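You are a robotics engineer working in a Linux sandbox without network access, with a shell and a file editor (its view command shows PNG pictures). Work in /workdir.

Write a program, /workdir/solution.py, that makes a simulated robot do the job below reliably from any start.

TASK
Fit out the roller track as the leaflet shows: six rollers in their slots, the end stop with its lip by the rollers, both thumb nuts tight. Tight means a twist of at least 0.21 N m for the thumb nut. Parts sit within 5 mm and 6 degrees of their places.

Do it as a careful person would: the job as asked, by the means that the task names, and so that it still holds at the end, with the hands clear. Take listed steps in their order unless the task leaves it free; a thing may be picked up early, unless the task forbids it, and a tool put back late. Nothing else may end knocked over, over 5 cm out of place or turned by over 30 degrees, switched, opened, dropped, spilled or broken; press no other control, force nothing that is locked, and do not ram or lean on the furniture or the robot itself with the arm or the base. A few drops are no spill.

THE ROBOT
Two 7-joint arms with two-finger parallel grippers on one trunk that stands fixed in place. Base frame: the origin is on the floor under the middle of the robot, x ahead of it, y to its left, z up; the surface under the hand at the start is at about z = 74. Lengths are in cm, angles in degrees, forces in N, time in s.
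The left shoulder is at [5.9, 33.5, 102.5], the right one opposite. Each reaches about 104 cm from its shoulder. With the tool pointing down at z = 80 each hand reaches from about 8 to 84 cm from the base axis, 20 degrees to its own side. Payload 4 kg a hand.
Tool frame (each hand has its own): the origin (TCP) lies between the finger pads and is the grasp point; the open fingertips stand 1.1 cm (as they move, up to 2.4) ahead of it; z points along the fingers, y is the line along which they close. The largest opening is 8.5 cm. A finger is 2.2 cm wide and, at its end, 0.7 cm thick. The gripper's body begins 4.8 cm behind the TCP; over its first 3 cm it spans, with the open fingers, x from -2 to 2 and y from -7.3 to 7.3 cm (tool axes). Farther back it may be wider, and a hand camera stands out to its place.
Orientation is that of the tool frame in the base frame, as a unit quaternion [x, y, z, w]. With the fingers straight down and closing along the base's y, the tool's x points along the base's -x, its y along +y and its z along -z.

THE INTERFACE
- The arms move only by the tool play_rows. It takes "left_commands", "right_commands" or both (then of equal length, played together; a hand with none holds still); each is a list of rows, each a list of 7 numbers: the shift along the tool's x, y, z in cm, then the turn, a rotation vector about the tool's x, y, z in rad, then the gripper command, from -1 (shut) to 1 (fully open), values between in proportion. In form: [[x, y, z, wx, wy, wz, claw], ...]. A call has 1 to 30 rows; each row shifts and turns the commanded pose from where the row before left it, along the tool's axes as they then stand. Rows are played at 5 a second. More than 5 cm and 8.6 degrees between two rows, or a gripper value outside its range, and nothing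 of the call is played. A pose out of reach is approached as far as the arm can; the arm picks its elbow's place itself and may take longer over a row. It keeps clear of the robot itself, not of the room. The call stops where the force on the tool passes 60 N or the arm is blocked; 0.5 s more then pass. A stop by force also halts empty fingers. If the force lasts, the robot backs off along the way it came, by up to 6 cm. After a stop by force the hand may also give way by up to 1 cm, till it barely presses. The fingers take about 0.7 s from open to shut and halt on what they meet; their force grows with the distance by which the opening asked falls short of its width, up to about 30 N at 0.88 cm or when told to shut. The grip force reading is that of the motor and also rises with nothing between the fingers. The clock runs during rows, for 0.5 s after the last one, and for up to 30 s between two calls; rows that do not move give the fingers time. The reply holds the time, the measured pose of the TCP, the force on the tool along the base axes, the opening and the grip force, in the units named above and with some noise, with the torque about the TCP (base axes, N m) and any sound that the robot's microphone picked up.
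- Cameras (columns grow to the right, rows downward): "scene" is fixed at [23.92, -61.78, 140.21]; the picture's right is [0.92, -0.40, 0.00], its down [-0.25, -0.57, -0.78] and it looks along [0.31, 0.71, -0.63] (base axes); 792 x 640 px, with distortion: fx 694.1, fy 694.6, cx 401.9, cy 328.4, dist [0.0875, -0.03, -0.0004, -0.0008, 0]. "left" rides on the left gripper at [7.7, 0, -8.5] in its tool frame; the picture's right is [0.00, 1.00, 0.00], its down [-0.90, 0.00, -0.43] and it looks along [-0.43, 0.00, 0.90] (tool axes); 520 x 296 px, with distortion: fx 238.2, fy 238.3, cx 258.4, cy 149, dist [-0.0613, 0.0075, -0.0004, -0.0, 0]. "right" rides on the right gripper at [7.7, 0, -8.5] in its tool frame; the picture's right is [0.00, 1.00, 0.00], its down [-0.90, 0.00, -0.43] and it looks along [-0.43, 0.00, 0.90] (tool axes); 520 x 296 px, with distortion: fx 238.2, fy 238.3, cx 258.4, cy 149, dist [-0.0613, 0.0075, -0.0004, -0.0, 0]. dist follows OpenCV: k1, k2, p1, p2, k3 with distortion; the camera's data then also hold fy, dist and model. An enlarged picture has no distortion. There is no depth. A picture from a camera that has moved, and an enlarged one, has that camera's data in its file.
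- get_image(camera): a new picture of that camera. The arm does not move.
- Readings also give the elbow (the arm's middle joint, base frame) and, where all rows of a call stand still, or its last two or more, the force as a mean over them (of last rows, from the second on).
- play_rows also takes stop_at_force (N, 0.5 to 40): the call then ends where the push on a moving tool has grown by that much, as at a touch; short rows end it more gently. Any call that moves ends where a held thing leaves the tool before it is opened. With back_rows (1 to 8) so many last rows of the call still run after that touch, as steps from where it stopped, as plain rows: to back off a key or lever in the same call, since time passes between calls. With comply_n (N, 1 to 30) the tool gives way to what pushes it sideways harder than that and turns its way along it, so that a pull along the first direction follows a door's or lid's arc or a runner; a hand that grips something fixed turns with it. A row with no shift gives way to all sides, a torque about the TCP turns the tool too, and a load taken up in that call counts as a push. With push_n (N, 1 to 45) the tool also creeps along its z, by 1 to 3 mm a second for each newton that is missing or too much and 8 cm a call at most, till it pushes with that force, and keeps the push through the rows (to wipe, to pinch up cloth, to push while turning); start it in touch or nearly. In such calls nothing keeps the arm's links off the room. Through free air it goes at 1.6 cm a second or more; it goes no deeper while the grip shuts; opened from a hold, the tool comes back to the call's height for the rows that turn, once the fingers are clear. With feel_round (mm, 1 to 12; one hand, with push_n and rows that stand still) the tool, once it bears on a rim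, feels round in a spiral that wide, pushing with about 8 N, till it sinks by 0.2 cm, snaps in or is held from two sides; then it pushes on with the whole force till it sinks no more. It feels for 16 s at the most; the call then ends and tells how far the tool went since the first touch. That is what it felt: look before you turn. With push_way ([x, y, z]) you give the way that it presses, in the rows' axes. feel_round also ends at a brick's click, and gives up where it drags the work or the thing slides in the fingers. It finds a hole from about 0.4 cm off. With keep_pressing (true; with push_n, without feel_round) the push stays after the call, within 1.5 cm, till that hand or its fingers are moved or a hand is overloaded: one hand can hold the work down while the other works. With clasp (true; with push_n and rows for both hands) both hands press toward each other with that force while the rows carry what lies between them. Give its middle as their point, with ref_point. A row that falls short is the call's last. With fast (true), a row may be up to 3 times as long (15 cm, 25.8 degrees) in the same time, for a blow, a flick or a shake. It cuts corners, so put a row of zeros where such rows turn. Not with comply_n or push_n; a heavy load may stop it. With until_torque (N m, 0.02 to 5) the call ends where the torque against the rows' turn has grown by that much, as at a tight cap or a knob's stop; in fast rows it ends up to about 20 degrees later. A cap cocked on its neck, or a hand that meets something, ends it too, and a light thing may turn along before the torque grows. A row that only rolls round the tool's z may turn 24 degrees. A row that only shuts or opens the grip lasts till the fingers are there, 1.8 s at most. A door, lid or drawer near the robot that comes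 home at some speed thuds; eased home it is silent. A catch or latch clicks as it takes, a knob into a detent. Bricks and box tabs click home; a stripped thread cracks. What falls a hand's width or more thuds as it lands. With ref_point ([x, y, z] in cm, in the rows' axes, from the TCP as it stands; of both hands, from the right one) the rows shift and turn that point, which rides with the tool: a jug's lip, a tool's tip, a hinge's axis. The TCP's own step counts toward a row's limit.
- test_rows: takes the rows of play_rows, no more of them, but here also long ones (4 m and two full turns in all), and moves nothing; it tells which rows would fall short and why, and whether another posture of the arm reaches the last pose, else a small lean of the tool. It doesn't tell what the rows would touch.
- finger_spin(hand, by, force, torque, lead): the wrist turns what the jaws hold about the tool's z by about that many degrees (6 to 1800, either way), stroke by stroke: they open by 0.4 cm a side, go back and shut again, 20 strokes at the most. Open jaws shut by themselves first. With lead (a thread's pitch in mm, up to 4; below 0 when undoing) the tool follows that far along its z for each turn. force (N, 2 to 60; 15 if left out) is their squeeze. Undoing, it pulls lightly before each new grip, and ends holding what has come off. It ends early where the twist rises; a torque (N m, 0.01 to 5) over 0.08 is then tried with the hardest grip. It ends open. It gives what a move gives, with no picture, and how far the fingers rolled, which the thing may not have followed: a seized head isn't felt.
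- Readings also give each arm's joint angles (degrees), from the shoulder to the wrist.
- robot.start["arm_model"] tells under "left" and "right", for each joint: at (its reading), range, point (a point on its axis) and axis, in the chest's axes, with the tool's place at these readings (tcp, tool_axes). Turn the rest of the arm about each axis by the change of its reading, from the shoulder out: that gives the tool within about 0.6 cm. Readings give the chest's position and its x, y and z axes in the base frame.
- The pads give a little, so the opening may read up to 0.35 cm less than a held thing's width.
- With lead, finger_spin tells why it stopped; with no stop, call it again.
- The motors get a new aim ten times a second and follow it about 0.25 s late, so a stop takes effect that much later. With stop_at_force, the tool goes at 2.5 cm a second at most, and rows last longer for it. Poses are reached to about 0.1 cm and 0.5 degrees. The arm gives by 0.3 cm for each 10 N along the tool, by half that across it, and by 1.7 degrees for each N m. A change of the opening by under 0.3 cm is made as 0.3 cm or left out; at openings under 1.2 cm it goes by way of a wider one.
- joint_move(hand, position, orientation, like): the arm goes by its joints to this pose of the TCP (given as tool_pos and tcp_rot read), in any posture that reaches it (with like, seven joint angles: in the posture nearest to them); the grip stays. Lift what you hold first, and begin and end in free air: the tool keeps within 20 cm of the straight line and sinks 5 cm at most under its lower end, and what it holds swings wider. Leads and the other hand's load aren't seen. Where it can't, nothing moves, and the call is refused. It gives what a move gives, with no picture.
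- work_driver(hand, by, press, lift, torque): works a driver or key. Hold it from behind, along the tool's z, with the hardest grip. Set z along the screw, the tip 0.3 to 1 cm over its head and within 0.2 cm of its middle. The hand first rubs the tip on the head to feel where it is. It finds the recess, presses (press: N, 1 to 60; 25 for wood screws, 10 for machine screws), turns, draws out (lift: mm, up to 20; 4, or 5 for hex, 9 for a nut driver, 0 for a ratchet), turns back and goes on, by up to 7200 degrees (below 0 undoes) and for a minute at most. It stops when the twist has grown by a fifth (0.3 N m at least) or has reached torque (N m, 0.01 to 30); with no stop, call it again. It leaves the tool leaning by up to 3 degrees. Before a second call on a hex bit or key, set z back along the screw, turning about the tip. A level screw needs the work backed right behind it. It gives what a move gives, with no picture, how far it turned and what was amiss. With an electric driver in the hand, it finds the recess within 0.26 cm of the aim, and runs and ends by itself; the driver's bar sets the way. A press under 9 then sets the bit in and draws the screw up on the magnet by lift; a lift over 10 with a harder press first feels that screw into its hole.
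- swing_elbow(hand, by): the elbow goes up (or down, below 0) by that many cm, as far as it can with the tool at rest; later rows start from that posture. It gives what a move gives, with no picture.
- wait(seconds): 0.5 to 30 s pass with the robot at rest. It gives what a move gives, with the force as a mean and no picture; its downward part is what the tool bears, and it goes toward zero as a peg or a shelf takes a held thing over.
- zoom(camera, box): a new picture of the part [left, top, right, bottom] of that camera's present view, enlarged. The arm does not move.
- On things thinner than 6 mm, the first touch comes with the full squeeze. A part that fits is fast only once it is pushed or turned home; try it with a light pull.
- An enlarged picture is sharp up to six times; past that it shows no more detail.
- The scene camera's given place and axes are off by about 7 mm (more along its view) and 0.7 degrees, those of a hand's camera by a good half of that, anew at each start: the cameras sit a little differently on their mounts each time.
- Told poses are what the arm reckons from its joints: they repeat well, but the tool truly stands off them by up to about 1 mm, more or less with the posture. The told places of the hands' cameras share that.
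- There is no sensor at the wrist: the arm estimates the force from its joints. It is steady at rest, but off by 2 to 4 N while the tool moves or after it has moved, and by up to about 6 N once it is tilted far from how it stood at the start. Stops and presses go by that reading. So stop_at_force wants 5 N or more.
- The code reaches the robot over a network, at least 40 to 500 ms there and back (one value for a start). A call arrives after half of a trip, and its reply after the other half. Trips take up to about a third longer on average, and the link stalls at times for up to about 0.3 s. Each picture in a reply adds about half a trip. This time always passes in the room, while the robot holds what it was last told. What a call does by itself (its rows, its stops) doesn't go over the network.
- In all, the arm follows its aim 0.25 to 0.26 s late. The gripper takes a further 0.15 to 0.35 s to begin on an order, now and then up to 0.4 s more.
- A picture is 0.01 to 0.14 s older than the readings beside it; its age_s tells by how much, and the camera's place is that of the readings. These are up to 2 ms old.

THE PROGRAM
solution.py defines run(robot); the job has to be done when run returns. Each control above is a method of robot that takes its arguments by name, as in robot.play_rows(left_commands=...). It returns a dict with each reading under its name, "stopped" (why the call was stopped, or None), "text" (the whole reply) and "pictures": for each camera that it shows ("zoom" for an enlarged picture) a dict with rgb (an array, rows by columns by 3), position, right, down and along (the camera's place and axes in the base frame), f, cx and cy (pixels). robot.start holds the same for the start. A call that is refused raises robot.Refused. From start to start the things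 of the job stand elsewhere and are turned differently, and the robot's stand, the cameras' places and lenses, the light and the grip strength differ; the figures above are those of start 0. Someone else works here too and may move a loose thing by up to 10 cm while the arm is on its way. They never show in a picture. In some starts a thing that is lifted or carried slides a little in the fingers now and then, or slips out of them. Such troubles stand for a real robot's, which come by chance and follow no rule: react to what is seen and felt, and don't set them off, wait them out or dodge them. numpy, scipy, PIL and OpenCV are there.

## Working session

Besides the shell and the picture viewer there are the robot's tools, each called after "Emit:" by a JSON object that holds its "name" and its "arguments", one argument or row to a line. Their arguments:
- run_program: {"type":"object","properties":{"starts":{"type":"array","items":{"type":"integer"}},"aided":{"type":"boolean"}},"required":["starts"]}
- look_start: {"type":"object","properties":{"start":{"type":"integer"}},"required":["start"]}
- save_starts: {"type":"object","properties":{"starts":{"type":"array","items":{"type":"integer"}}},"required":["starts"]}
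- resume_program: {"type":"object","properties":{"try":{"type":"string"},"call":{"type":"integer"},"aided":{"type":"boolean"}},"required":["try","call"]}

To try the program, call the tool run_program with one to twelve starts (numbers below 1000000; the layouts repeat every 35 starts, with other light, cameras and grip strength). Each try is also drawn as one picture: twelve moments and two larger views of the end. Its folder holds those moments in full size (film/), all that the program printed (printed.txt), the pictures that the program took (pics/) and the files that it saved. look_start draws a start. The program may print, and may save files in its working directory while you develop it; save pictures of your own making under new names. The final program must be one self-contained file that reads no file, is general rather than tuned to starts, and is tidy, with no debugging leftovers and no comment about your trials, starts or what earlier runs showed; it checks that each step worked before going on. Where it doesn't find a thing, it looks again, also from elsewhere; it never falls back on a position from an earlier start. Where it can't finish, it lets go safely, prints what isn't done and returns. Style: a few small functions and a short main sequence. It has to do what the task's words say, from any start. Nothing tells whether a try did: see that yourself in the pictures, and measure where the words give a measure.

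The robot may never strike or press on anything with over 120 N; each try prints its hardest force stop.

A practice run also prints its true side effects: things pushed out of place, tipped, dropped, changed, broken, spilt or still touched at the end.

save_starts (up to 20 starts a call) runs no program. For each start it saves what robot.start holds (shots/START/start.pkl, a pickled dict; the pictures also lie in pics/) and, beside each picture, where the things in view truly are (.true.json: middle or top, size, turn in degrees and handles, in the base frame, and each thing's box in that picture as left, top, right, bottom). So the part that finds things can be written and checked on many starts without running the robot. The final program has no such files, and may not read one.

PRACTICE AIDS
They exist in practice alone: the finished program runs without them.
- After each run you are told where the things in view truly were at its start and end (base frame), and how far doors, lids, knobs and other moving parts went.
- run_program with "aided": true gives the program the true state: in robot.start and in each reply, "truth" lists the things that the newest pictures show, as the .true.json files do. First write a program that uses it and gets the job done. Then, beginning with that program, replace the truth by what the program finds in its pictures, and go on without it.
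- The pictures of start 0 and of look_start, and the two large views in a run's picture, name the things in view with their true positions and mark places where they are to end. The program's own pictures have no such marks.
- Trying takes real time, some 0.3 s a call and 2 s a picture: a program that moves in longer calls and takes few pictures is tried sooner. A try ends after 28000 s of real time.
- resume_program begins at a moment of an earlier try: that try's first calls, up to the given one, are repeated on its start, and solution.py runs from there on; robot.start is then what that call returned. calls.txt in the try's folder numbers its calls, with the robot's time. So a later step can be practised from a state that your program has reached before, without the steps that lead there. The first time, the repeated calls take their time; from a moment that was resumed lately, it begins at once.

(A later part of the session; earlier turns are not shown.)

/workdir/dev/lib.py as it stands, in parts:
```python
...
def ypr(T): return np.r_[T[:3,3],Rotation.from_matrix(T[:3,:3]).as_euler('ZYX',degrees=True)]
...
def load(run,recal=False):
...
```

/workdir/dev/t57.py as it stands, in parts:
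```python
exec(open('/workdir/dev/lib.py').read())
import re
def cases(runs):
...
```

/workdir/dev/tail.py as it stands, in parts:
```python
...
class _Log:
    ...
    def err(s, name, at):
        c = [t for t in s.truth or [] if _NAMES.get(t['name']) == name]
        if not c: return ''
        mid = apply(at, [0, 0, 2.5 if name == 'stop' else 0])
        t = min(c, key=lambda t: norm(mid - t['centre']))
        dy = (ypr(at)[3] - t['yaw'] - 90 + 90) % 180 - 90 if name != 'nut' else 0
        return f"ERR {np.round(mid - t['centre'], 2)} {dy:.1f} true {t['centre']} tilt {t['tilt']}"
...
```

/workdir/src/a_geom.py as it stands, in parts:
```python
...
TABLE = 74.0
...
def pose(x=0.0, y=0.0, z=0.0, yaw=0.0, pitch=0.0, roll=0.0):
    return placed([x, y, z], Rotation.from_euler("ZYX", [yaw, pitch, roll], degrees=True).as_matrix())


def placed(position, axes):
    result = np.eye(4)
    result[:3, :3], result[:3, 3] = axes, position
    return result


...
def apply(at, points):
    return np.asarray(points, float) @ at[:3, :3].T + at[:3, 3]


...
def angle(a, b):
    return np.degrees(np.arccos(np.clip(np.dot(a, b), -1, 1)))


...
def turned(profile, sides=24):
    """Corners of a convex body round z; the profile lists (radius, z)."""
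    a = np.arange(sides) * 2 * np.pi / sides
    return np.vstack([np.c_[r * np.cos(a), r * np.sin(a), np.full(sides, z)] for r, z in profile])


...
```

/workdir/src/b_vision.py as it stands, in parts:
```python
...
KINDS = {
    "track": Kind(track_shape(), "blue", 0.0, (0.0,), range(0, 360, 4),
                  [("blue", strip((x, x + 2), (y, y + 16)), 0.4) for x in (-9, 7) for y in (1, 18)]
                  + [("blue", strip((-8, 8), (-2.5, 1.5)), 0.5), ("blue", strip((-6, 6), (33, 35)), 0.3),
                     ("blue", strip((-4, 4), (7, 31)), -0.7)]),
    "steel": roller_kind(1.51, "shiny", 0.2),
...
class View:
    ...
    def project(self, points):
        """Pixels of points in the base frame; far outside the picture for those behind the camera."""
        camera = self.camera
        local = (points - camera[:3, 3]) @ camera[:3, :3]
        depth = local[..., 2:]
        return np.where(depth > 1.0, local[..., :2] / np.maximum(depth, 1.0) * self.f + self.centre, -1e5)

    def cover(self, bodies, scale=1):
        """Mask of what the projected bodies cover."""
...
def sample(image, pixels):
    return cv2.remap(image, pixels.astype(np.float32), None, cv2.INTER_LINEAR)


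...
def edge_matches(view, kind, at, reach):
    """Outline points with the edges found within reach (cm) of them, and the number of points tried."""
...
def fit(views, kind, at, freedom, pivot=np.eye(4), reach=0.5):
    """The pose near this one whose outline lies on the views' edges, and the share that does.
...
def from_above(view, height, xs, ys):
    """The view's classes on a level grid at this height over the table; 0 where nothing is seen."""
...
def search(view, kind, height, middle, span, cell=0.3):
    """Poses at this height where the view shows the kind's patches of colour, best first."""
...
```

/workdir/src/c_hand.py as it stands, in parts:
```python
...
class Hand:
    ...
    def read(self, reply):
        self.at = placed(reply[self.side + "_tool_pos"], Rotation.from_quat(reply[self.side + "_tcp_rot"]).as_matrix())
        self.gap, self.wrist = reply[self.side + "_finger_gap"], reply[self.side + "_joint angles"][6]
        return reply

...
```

View /workdir/dev/a.png

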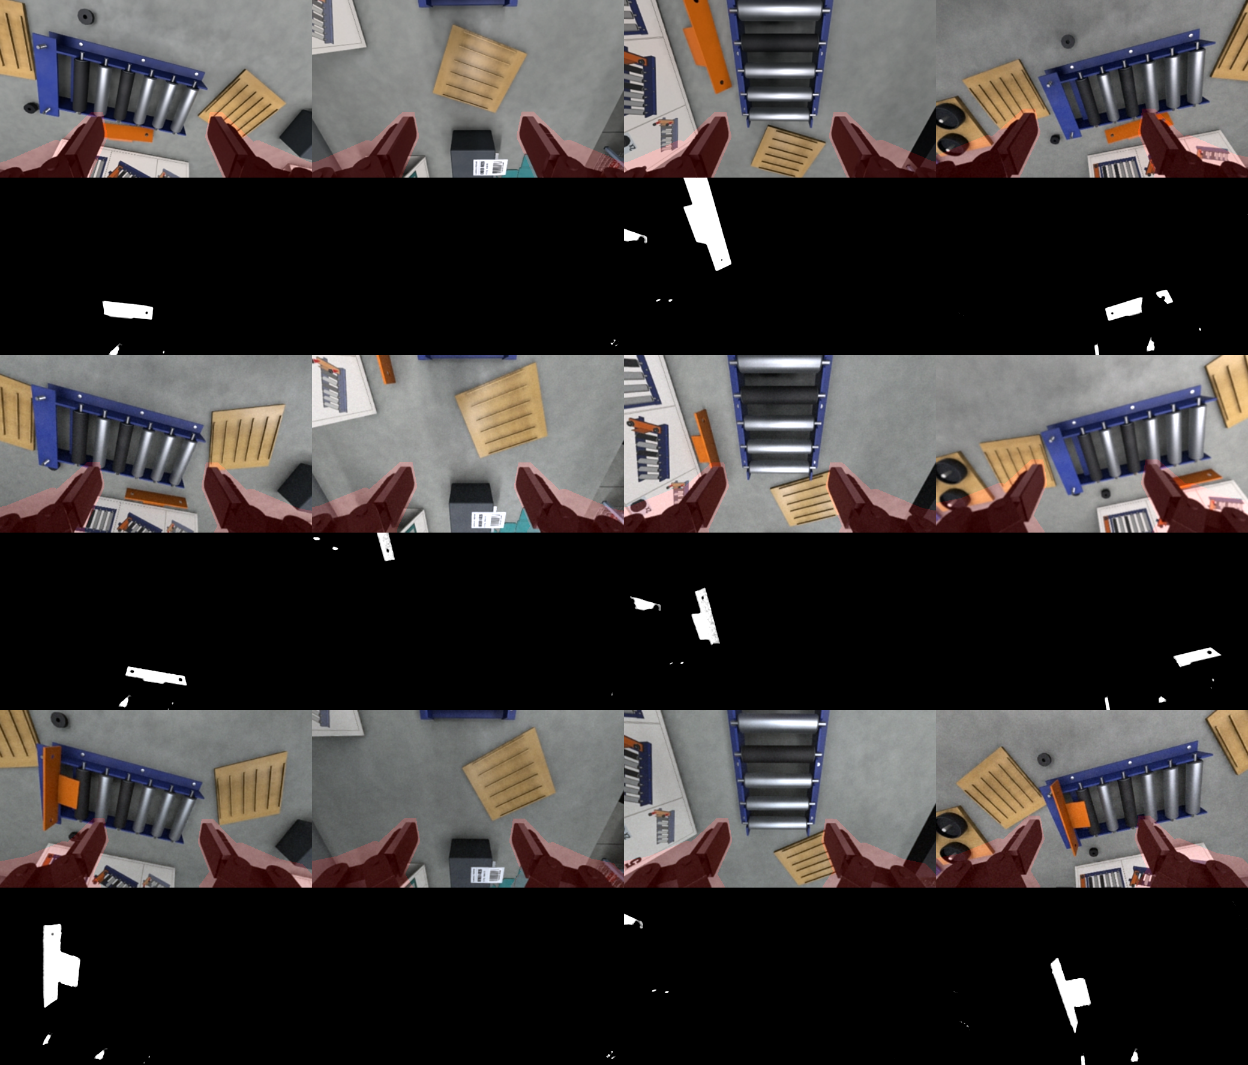

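```bash
cd /workdir; cat > dev/hunt.py <<'E'
def blobs(views, colour, size, middle, span, cell=0.5):
    """The middles of the blobs of about this size that most views show in this colour."""
    xs, ys = (np.arange(m - s, m + s, cell) for m, s in zip(middle, span))
    votes = []
    for height in np.arange(1.0, 8):
        maps = [from_above(view, height, xs, ys) for view in views]
        vote = sum(one[colour] for one in maps) / (sum(one["free"] for one in maps) + 0.5)
        votes.append(np.subtract(*(cv2.GaussianBlur(vote, (0, 0), size * share / cell) for share in (0.17, 0.85))))
    best = np.max(votes, axis=0)
    for _ in range(4):
        row, column = np.unravel_index(best.argmax(), best.shape)
        yield [xs[column], ys[row], TABLE + 1 + np.argmax(votes, axis=0)[row, column]]
        cv2.circle(best, (int(column), int(row)), int(size * 0.7 / cell), 0, -1)


def anneal(views, kind, colour, middle, random):
    """The pose near this point, any way up, at which most of the shape lies on its colour."""
    ends = np.vstack([random.choice(body, (2, 40)).swapaxes(0, 1) for body in kind.shape])
    points = ends[:, 0] + (ends[:, 1] - ends[:, 0]) * random.random((len(ends), 1)) ** 2
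    size = np.ptp(points, axis=0).max()
    turns, places = Rotation.random(4000, random), np.tile(middle, (4000, 1))
    for spread in 0.75 ** np.arange(14):
        turns = Rotation.from_rotvec(random.normal(0, spread * 0.25, (4000, 3))) * turns
        places = places + random.normal(0, spread * (0.4 + size / 20), (4000, 3))
        cloud = points @ turns.as_matrix().swapaxes(1, 2) + places[:, None]
        score = sum(sample(view.classes[colour] * view.free, view.project(cloud)).mean(axis=1) for view in views)
        best = np.repeat(np.argsort(-score * (cloud[..., 2].min(axis=1) > TABLE - 0.2 - spread))[:200], 20)
        turns, places = turns[best], places[best]
    return placed(places[0], turns[0].as_matrix())
E
cat > dev/t59.py <<'E'
__name__='x'
exec(open('/workdir/dev/t57.py').read()); exec(open('/workdir/dev/hunt.py').read())
rng=np.random.default_rng(0); ims=[]
for run,n,name,views,ts,V in cases(['024_start%s'%s for s in sys.argv[2:]]):
    if name!=sys.argv[1] or not any(5<t['tilt']<175 for t in ts) : continue
    T=views[0].hand.track; kind=KINDS[name]; colour=kind.patches[0][0]; t0=time.time()
    print(run[-2:],n,name,*[f"{apply(inv(T),t['centre']).round(1)} t{t['tilt']}" for t in ts])
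    for p in blobs(views,colour,np.ptp(np.vstack(kind.shape),axis=0).max(),apply(T,[-4,16,0])[:2],(29,56)):
        vs=[v for v in views if sample(v.free,v.project(np.array([[p]])))[0,0]>0 or name=='stop']
        a=anneal(vs,kind,colour,p,rng)
        b,sh=fit(views,kind,a,[.5,.5,.5,8,8,8],reach=.4)
        mid=apply(b,[0,0,2.5*(name=='stop')]); err=min((mid-t['centre'] for t in ts),key=norm)
        print('   ',apply(inv(T),p).round(0),f'tilt {angle(a[:3,2],[0,0,1]):.0f}->{angle(b[:3,2],[0,0,1]):.0f} sh {sh:.2f} err',err.round(1),len(vs),f'{time.time()-t0:.0f}s')
E
python3 dev/t59.py stop 70 71 72 74 77 79| sed -E "s/ +/ /g; s/([ [-])0\./\1./g";  python3 dev/t59.py nut 70 78 79| sed -E "s/ +/ /g; s/([ [-])0\./\1./g"
```

```text
70 202 stop [15.2 18. .3] t128
 [14. 18. 1.] tilt 4->1 sh .62 err [-1.3 -.3 2.6] 10 3s
 [25. 3. 7.] tilt 101->95 sh .05 err [ 4.9 -7.2 4.8] 10 5s
 [13. 31. 1.] tilt 5->3 sh .50 err [-1.7 2.5 2.7] 10 8s
 [ -3. -40. 3.] tilt 55->55 sh .00 err [-18.1 -58.4 4.5] 10 10s
71 219 stop [11.5 10.9 5.5] t19
 [12. 9. 2.] tilt 12->12 sh .29 err [ . -1.2 -.6] 10 3s
 [ 8. -3. 1.] tilt 7->3 sh .18 err [-1. -4.9 -.6] 10 6s
 [25. 16. 7.] tilt 166->166 sh .02 err [ 5.7 5. -3.7] 10 9s
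 [25. . 7.] tilt 97->98 sh .02 err [ 2. -8.1 -1.1] 10 12s
72 349 stop [11.2 11.4 5. ] t16
 [11. 10. 1.] tilt 14->7 sh .26 err [ .3 -2.1 -1.1] 10 3s
 [10. -3. 1.] tilt 19->15 sh .40 err [-.5 -3.3 .9] 10 6s
 [24. -3. 7.] tilt 168->162 sh .09 err [ 6.1 -10.3 -1.5] 10 9s
 [12. 23. 1.] tilt 8->11 sh .05 err [-.7 2.5 -2.4] 10 12s
74 174 stop [17.6 29.6 2. ] t90
 [18. 29. 1.] tilt 116->114 sh .07 err [-.4 1.1 1.8] 10 3s
 [25. 6. 7.] tilt 139->132 sh .06 err [ 6.2 -22.2 2.8] 10 6s
 [11. 18. 7.] tilt 135->135 sh .05 err [-4.5 -5. 3.3] 10 9s
 [17. 42. 1.] tilt 24->20 sh .10 err [-. 4.4 .5] 10 11s
77 244 stop [11.5 10.5 5.9] t23
 [10. 9. 2.] tilt 30->25 sh .13 err [-3.6 -.9 -1. ] 10 3s
 [ 2. -1. 1.] tilt 38->40 sh .14 err [-4.3 -1.5 -.8] 10 6s
 [24. -7. 7.] tilt 34->34 sh .07 err [ 11.4 -16.2 3.3] 10 9s
 [20. 19. 1.] tilt 7->0 sh .14 err [ 2.5 2.2 -1.2] 10 12s
79 200 stop [-.6 4. 7.3] t84
 [-1. 3. 5.] tilt 142->145 sh .09 err [ 1.1 -.6 -2.7] 10 3s
 [10. -4. 1.] tilt 97->97 sh .05 err [ 3.8 -5.4 -2.5] 10 6s
 [-11. -6. 1.] tilt 41->48 sh .04 err [-5.2 -5.1 -2.5] 10 9s
 [25. -1. 7.] tilt 73->75 sh .16 err [24.2 -6.6 .6] 10 12s
70 312 nut [-.6 -.8 5.8] t0 [42.5 -5.2 1.5] t90
 [-. -1. 6.] tilt 57->57 sh .33 err [-.1 . .3] 6 2s
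 [-5. 30. 4.] tilt 96->103 sh .13 err [-4.1 30.3 -1.9] 6 4s
 [ 3. 30. 4.] tilt 49->40 sh .19 err [ 3. 29.7 -.7] 7 6s
 [-33. 41. 5.] tilt 148->148 sh .00 err [-34.2 41.8 -.3] 1 6s
70 352 nut [-.7 -.8 5.8] t0 [42.5 -5.2 1.5] t90
 [-. -1. 6.] tilt 54->60 sh .31 err [-.1 -.1 .4] 6 2s
 [ 3. 30. 4.] tilt 44->18 sh .23 err [ 2.8 30.5 -1.3] 7 3s
 [-33. 41. 5.] tilt 170->169 sh .36 err [-33.2 41.8 -.1] 1 3s
 [-33. -8. 5.] tilt 29->29 sh .00 err [-33.8 -7. -.6] 1 4s
70 386 nut [-10.4 1.6 1. ] t172 [42.5 -5.2 1.5] t90
 [-5. 30. 4.] tilt 105->105 sh .16 err [ 6.5 27.5 3. ] 6 2s
 [ 3. 30. 4.] tilt 48->43 sh .21 err [12.8 27.3 4.2] 7 4s
 [-33. 41. 5.] tilt 41->41 sh .00 err [-23.2 37.2 4.3] 1 5s
 [-33. -8. 5.] tilt 26->26 sh .00 err [-24.7 -9.8 4.1] 1 5s
78 200 nut [15.7 5.9 .8] t0 [ 1.7 -10.2 1.5] t90
 [ 2. -10. 1.] tilt 67->80 sh .55 err [ .1 .1 -.1] 6 2s
 [16. 6. 1.] tilt 105->76 sh .66 err [ .3 -.1 .1] 4 3s
 [ 4. 29. 4.] tilt 76->74 sh .29 err [-12.8 23.4 3.6] 7 5s
 [-5. 30. 4.] tilt 107->103 sh .28 err [-20.4 23.6 2.7] 6 7s
78 240 nut [17.9 5.2 .8] t180 [ 1.7 -10.2 1.5] t90
 [ 2. -10. 2.] tilt 74->85 sh .87 err [-. -. .] 6 2s
 [18. 5. 1.] tilt 38->7 sh .94 err [-. . -.5] 4 3s
 [ 4. 29. 4.] tilt 41->21 sh .24 err [-15.3 24.5 3.7] 7 4s
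 [-5. 30. 4.] tilt 102->102 sh .29 err [-22.7 24.3 2.8] 6 6s
79 342 nut [ 1.8 -.5 5.8] t0 [17.8 4.6 1.5] t90
 [18. 5. 1.] tilt 76->88 sh .95 err [-. -. .] 4 1s
 [ 3. 30. 4.] tilt 80->96 sh .23 err [-15.3 24.4 3.9] 7 3s
 [-6. 29. 4.] tilt 73->66 sh .18 err [-6. 29.9 -2. ] 6 4s
 [ 2. -1. 7.] tilt 127->122 sh .40 err [-.1 -.5 .6] 5 5s
79 372 nut [ 1.8 -.5 5.8] t0 [17.8 4.6 1.5] t90
 [18. 5. 1.] tilt 77->88 sh .94 err [-. -. .] 4 1s
 [-6. 29. 5.] tilt 121->124 sh .20 err [-6.4 29.6 -1.8] 6 3s
 [ 3. 30. 4.] tilt 60->64 sh .21 err [-15.7 24.3 3.8] 7 4s
 [ 2. -1. 7.] tilt 129->126 sh .33 err [-. -.5 .7] 5 5s
```

```bash
cd /workdir; python3 - <<'E'
s=open('dev/hunt.py').read()
s=s[:s.index('def anneal')]+'''
from scipy.optimize import differential_evolution
def puzzle_out(views, name, near):
    """The pose near this point, any way up, whose silhouette best matches the views; and how surely (0 to 1)."""
    kind = KINDS[name]
    gains = [(view.classes[kind.patches[0][0]] * 2 - 1) * view.free for view in views]

    def loss(six):
        bodies = [apply(pose(*six), body) for body in kind.shape]
        return -sum(cv2.copyTo(gain, view.cover(map(view.project, bodies))).sum() for view, gain in zip(views, gains))

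    places = [(value - 2.5, value + 2.5) for value in near]
    found = [differential_evolution(loss, [*places, (-180, 180), (-40, 40), (roll - 50, roll + 50)], seed=0,
                                    popsize=8, maxiter=50, polish=False) for roll in (0, 90, 180, 270)]
    return [(r.fun,)+fit(views, kind, pose(*r.x), [0.5, 0.5, 0.5, 5, 5, 5], reach=0.4) for r in found]
'''
open('dev/hunt.py','w').write(s)
E
cat > dev/t59.py <<'E'
__name__='x'
exec(open('/workdir/dev/t57.py').read()); exec(open('/workdir/dev/hunt.py').read())
for run,n,name,views,ts,V in cases(['024_start%s'%s for s in sys.argv[2:]]):
    if name!=sys.argv[1] or not any(5<t['tilt']<175 for t in ts) or (run[-2:],n) in (('70',312),('70',352),('70',386),('79',372)): continue
    T=views[0].hand.track; kind=KINDS[name]; colour=kind.patches[0][0]
    print(run[-2:],n,name,*[f"{apply(inv(T),t['centre']).round(1)} t{t['tilt']}" for t in ts])
    p=next(blobs(views,colour,np.ptp(np.vstack(kind.shape),axis=0).max(),apply(T,[-4,16,0])[:2],(29,56)))
    close=[V[k] for k in V if n<k<n+10][:3]
    far=[v for v in views if sample(v.free,v.project(np.array([[p]])))[0,0]>0]
    for vs in (far,close):
        t0=time.time(); out=[]
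        if not vs: continue
        for f,b,sh in sorted(puzzle_out(vs,name,p),key=lambda r:r[0])[:3]:
            mid=apply(b,[0,0,2.5*(name=='stop')]); err=min((mid-t['centre'] for t in ts),key=norm)
            out.append(f'{-f:.0f} t{angle(b[:3,2],[0,0,1]):.0f} sh {sh:.2f} e {norm(err):.2f} |')
        print('   ',len(vs),*out,f'{time.time()-t0:.0f}s')
E
(python3 dev/t59.py stop 70 71 72 74 77 79 > /tmp/o1 &  python3 dev/t59.py nut 78 79 > /tmp/o2; wait); cat /tmp/o1 /tmp/o2| sed -E "s/ +/ /g; s/([ [-])0\./\1./g"
```

```text
70 202 stop [15.2 18. .3] t128
 6 21703 t128 sh .85 e .13 | 18662 t126 sh .76 e .08 | 18313 t53 sh .64 e 4.54 | 6s
 3 24673 t128 sh .82 e .12 | 24306 t128 sh .82 e .12 | 19916 t56 sh .47 e .20 | 3s
71 219 stop [11.5 10.9 5.5] t19
 6 38191 t20 sh .74 e .08 | 37257 t160 sh .68 e 4.50 | 35905 t48 sh .38 e 1.70 | 7s
 3 32443 t19 sh .75 e .11 | 29179 t161 sh .60 e 4.66 | 27211 t40 sh .33 e 1.51 | 3s
72 349 stop [11.2 11.4 5. ] t16
 6 37520 t155 sh .53 e 4.29 | 37157 t46 sh .35 e 1.75 | 37107 t26 sh .54 e .89 | 5s
 3 28903 t163 sh .62 e 4.50 | 27532 t17 sh .64 e .26 | 24836 t25 sh .47 e .84 | 3s
74 174 stop [17.6 29.6 2. ] t90
 4 5085 t90 sh .64 e .11 | 3051 t83 sh .21 e 2.97 | 2658 t35 sh .24 e 4.45 | 4s
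 3 10722 t91 sh .63 e .07 | 8401 t91 sh .30 e 1.95 | 4107 t138 sh .15 e 3.74 | 5s
77 244 stop [11.5 10.5 5.9] t23
 6 34385 t23 sh .77 e .04 | 30262 t165 sh .34 e 4.37 | 29853 t50 sh .36 e 2.88 | 7s
 3 27772 t23 sh .84 e .03 | 25429 t158 sh .44 e 4.66 | 23947 t47 sh .56 e 2.70 | 3s
79 200 stop [-.6 4. 7.3] t84
 7 38799 t84 sh .69 e .08 | 28787 t84 sh .61 e .11 | 27860 t160 sh .24 e 1.24 | 9s
 3 31226 t84 sh .77 e .07 | 25950 t84 sh .64 e .09 | 22540 t148 sh .29 e .88 | 5s
78 200 nut [15.7 5.9 .8] t0 [ 1.7 -10.2 1.5] t90
 6 2294 t87 sh .92 e .05 | 2236 t94 sh .76 e .41 | 2015 t13 sh .62 e .59 | 6s
 3 1809 t90 sh .88 e .05 | 1694 t49 sh .54 e .53 | 1676 t131 sh .49 e .67 | 3s
78 240 nut [17.9 5.2 .8] t180 [ 1.7 -10.2 1.5] t90
 6 2335 t87 sh .90 e .06 | 2328 t87 sh .91 e .06 | 2069 t13 sh .59 e .61 | 5s
 3 1222 t93 sh .89 e .35 | 1216 t93 sh .88 e .38 | 1166 t136 sh .67 e 1.38 | 4s
79 342 nut [ 1.8 -.5 5.8] t0 [17.8 4.6 1.5] t90
 4 1111 t88 sh .95 e .06 | 1110 t88 sh .95 e .05 | 975 t127 sh .62 e .27 | 4s
 3 1859 t90 sh .88 e .07 | 1856 t90 sh .88 e .07 | 1401 t68 sh .57 e .41 | 3s
```

```bash
cd /workdir; python3 - <<'E'
s=open('dev/hunt.py').read()
s=s[:s.index('def puzzle_out')]+'''
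def puzzle_out(views, name, near):
    """The pose near this point, any way up, whose silhouette best matches the views; and how surely (0 to 1)."""
    kind = KINDS[name]
    gains = [(view.classes[kind.patches[0][0]] * 2 - 1) * view.free for view in views]

    def loss(at):
        bodies = [apply(at, body) for body in kind.shape]
        return -sum(cv2.copyTo(gain, view.cover(map(view.project, bodies))).sum() for view, gain in zip(views, gains))

    def best_of(yaw, roll):
        bounds = np.array([*near, yaw, 0, roll])[:, None] + np.outer([2.5, 2.5, 2.5, 100, 40, 50], [-1, 1])
        six = differential_evolution(lambda six: loss(pose(*six)), bounds, popsize=8, maxiter=50, polish=False).x
        return fit(views, kind, pose(*six), [0.5, 0.5, 0.5, 5, 5, 5], reach=0.4)

    return min((best_of(*start) for start in product((0, 180), (0, 90, 180, 270))), key=lambda one: loss(one[0]))
'''
open('dev/hunt.py','w').write(s)
E
cat > dev/t59.py <<'E'
__name__='x'
exec(open('/workdir/dev/t57.py').read()); exec(open('/workdir/dev/hunt.py').read())
for run,n,name,views,ts,V in cases(['024_start%s'%s for s in sys.argv[2:]]):
    if name!=sys.argv[1] or not any(5<t['tilt']<175 for t in ts) or (run[-2:],n) in (('70',312),('70',352),('70',386),('79',372)): continue
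    T=views[0].hand.track; kind=KINDS[name]; colour=kind.patches[0][0]
    p=next(blobs(views,colour,np.ptp(np.vstack(kind.shape),axis=0).max(),apply(T,[-4,16,0])[:2],(29,56)))
    vs=[v for v in views if sample(v.free,v.project(np.array([[p]])))[0,0]>0]
    t0=time.time(); out=[]
    for k in range(4):
        b,sh=puzzle_out(vs,name,p)
        mid=apply(b,[0,0,2.5*(name=='stop')]); err=min((mid-t['centre'] for t in ts),key=norm)
        out.append(f't{angle(b[:3,2],[0,0,1]):.0f} {b[:2,2].round(1)} sh {sh:.2f} e {norm(err):.2f} |')
    print(run[-2:],n,[t['tilt'] for t in ts],*out,f'{(time.time()-t0)/4:.0f}s')
E
cat > dev/t60.py <<'E'
exec(open('/workdir/dev/lib.py').read()); exec(open('/workdir/dev/hunt.py').read())
V=load('024_start78'); vs=[V[k] for k in (202,204,206)]
at,sh=puzzle_out(vs,'nut',[61.7,-19,75.5]); print(ypr(at),sh)
for knob in (-.5,-.4,-.3,-.2,-.1):
  for r in (.7,.8,.9):
    k=KINDS['nut']._replace(shape=[turned([(1.47,knob),(1.47,.8)]),turned([(r,-.8),(r,knob)],12)])
    a,sh=fit(vs,k,at,[.5,.5,.5,5,5,5],reach=.3); tot=[]
    for v in vs:
        pts,edges,nr,tried=edge_matches(v,k,a,.2); tot+=list(((v.project(apply(a,pts))-edges)*nr).sum(1))
    print(knob,r,f'{sh:.2f} {np.mean(np.abs(tot)):.2f}',end=' | ')
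  print(ypr(a)[:3])
E
(python3 dev/t59.py stop 70 71 72 74 77 79 > /tmp/o1 &  (python3 dev/t59.py nut 78 79; python3 dev/t60.py) > /tmp/o2; wait); cat /tmp/o1 /tmp/o2| sed -E "s/ +/ /g; s/([ [-])0\./\1./g"
```

```text
70 202 [128] t128 [.8 .1] sh .85 e .13 | t128 [.8 .1] sh .85 e .13 | t128 [.8 .1] sh .85 e .13 | t128 [.8 .1] sh .85 e .13 | 13s
71 219 [19] t20 [.1 .3] sh .74 e .08 | t20 [.1 .3] sh .73 e .08 | t20 [.1 .3] sh .73 e .08 | t20 [.1 .3] sh .74 e .08 | 14s
72 349 [16] t17 [.1 .3] sh .71 e .11 | t16 [.1 .3] sh .70 e .10 | t17 [.1 .3] sh .70 e .11 | t16 [.1 .3] sh .71 e .11 | 10s
74 174 [90] t90 [1. .] sh .64 e .09 | t90 [1. .] sh .65 e .11 | t90 [1. .] sh .65 e .11 | t90 [1. .] sh .65 e .12 | 9s
77 244 [23] t23 [.4 . ] sh .77 e .04 | t23 [.4 . ] sh .78 e .04 | t23 [.4 . ] sh .78 e .04 | t23 [.4 . ] sh .77 e .04 | 11s
79 200 [84] t84 [.1 1. ] sh .69 e .08 | t84 [.1 1. ] sh .69 e .08 | t84 [.1 1. ] sh .69 e .08 | t84 [.1 1. ] sh .69 e .08 | 14s
78 200 [0, 90] t87 [ .3 -1. ] sh .91 e .05 | t87 [ .3 -1. ] sh .91 e .05 | t87 [ .3 -1. ] sh .91 e .05 | t87 [ .3 -1. ] sh .92 e .05 | 10s
78 240 [180, 90] t87 [ .3 -1. ] sh .91 e .06 | t87 [ .3 -.9] sh .92 e .06 | t87 [ .3 -1. ] sh .91 e .07 | t87 [ .3 -1. ] sh .92 e .06 | 10s
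79 342 [0, 90] t88 [ 1. -.1] sh .95 e .05 | t88 [ 1. -.1] sh .96 e .06 | t88 [ 1. -.1] sh .96 e .05 | t88 [ 1. -.1] sh .96 e .05 | 8s
[ 61.65 -19. 75.48 16.9 -16.64 90.41] .855072463768116
-.5 .7 .81 .63 | -.5 .8 .80 .61 | -.5 .9 .78 .65 | [ 61.66 -19.02 75.46]
-.4 .7 .83 .45 | -.4 .8 .91 .43 | -.4 .9 .89 .51 | [ 61.66 -19.04 75.44]
-.3 .7 .94 .32 | -.3 .8 .99 .27 | -.3 .9 .89 .40 | [ 61.66 -19.01 75.47]
-.2 .7 .92 .38 | -.2 .8 .97 .35 | -.2 .9 .84 .48 | [ 61.64 -18.99 75.44]
-.1 .7 .76 .56 | -.1 .8 .84 .51 | -.1 .9 .75 .62 | [ 61.64 -19. 75.45]
```

```bash
cd /workdir; python3 - <<'E'
import glob,re,numpy as np
rows=[]
for f in glob.glob('runs/02[04]_*/log.txt'):
    for l in open(f):
        m=re.search(r'gripping nut gap (\S+) ERR \[(.*?)\] .* true \[(.*?)\] tilt (\d+)',l)
        if m: rows.append((float(m[2].split()[2]),float(m[3].split(',')[2]),int(m[4]),f[5:17]))
up=np.array([r[0] for r in rows if r[2]<5 and r[1]==74.8]); print(len(up),up.mean().round(3),up.std().round(3),np.sort(up))
print([r for r in rows if r[2]>=5 or r[1]!=74.8])
E
cat dev/t47.py | head -30
```

```text
64 0.045 0.07 [-0.14 -0.08 -0.07 -0.06 -0.04 -0.04 -0.04 -0.03 -0.02 -0.02 -0.02 -0.01
 -0.01 -0.01 -0.01 -0.   -0.   -0.    0.01  0.01  0.01  0.01  0.01  0.02
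  0.02  0.02  0.02  0.03  0.03  0.04  0.04  0.04  0.05  0.05  0.05  0.05
  0.05  0.06  0.06  0.06  0.06  0.06  0.06  0.07  0.07  0.08  0.08  0.09
  0.09  0.09  0.09  0.1   0.1   0.1   0.11  0.12  0.13  0.13  0.14  0.15
  0.15  0.17  0.24  0.24]
[(0.12, 80.9, 0, '020_start110'), (-0.03, 80.9, 0, '020_start120'), (-0.01, 80.9, 0, '020_start120'), (0.01, 79.8, 0, '024_start70/'), (0.03, 79.8, 0, '024_start70/'), (-0.03, 75.6, 0, '024_start74/'), (0.04, 79.8, 0, '024_start74/'), (0.09, 80.9, 0, '020_start115'), (0.03, 80.9, 0, '020_start113'), (0.01, 80.9, 0, '020_start113'), (0.1, 80.9, 0, '020_start100'), (-0.02, 80.9, 0, '020_start129'), (0.08, 80.9, 0, '020_start95/')]
# nut pictures (held and free): errors and shares under variants of the class
exec(open('/workdir/dev/lib.py').read())
import re
D=[];M=[]
for d in sorted(sum((glob.glob(f'/workdir/runs/{a}*') for a in ('014','015','018')),[])):
    run=d.split('/')[-1];V=load(run)
    for l in open(d+'/log.txt'):
        if m:=re.match(r'\[(\d+)\] (sight|measure) nut .*true (\[.*\]) tilt (\d+)',l):
            v=V[int(m[1])];true=min((at for k,at in true_parts(v) if k=='nut'),key=lambda a:apart(a,v.tool))
            if int(m[4])>15 or apart(true,v.tool)>14 or run[-2:]=='94' and int(m[1])>230: continue
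            if m[2]=='sight':
                give=min((grasp(HOLDS['nut'],0,le) for le in range(-32,33)),key=lambda g:angle((v.tool@inv(g))[:3,2],[0,0,1]))
                D.append((run,v,give,true))
            else: M.append((run,v,true))
def test(label,kind,slips,freedom=[0.15,0.02,0.06,0.1,0,0.1]):
    E=[];KINDS['nut']=kind
    for run,v,give,true in D:
        meant,pads=v.tool@inv(give),give@pose(z=tip_ahead(2.9)-.5)
        fits=[fit([v],kind,s,freedom,pads,.3) for s in (meant,align(v,kind,meant,pads@slips@inv(pads)))]
        at,sh=fits[int(fits[1][1]>fits[0][1]+.1)]
        E.append(np.r_[(v.tool[:3,:3].T@(at-true)[:3,3]),sh,fits[0][1]])
    e=np.array(E);print(label,'held',len(e),'mean',e.mean(0),'sd',e.std(0),'max',abs(e).max(0)[:3],'min',np.sort(e[:,4])[:4])
    E={}
    for run,v,true in M:
        at,sh=measure(v,'nut',true@pose(.2,-.2));b=locate([v],'nut',at)
        E.setdefault(('stud' if true[2,3]>77 else 'table')+(' near' if apart(true,v.tool)<6.5 else ''),[]).append(np.r_[(b-true)[:3,3],sh])
    for k,e in sorted(E.items()):
        e=np.array(e);print('    ',k,len(e),'mean',e.mean(0),'max',abs(e).max(0)[:3],'min',np.sort(e[:,3])[:4])
if __name__=='__main__':
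    K=KINDS['nut'];Z=moves(x=(-.2,.2,.1),z=(0,.8,.1))
```

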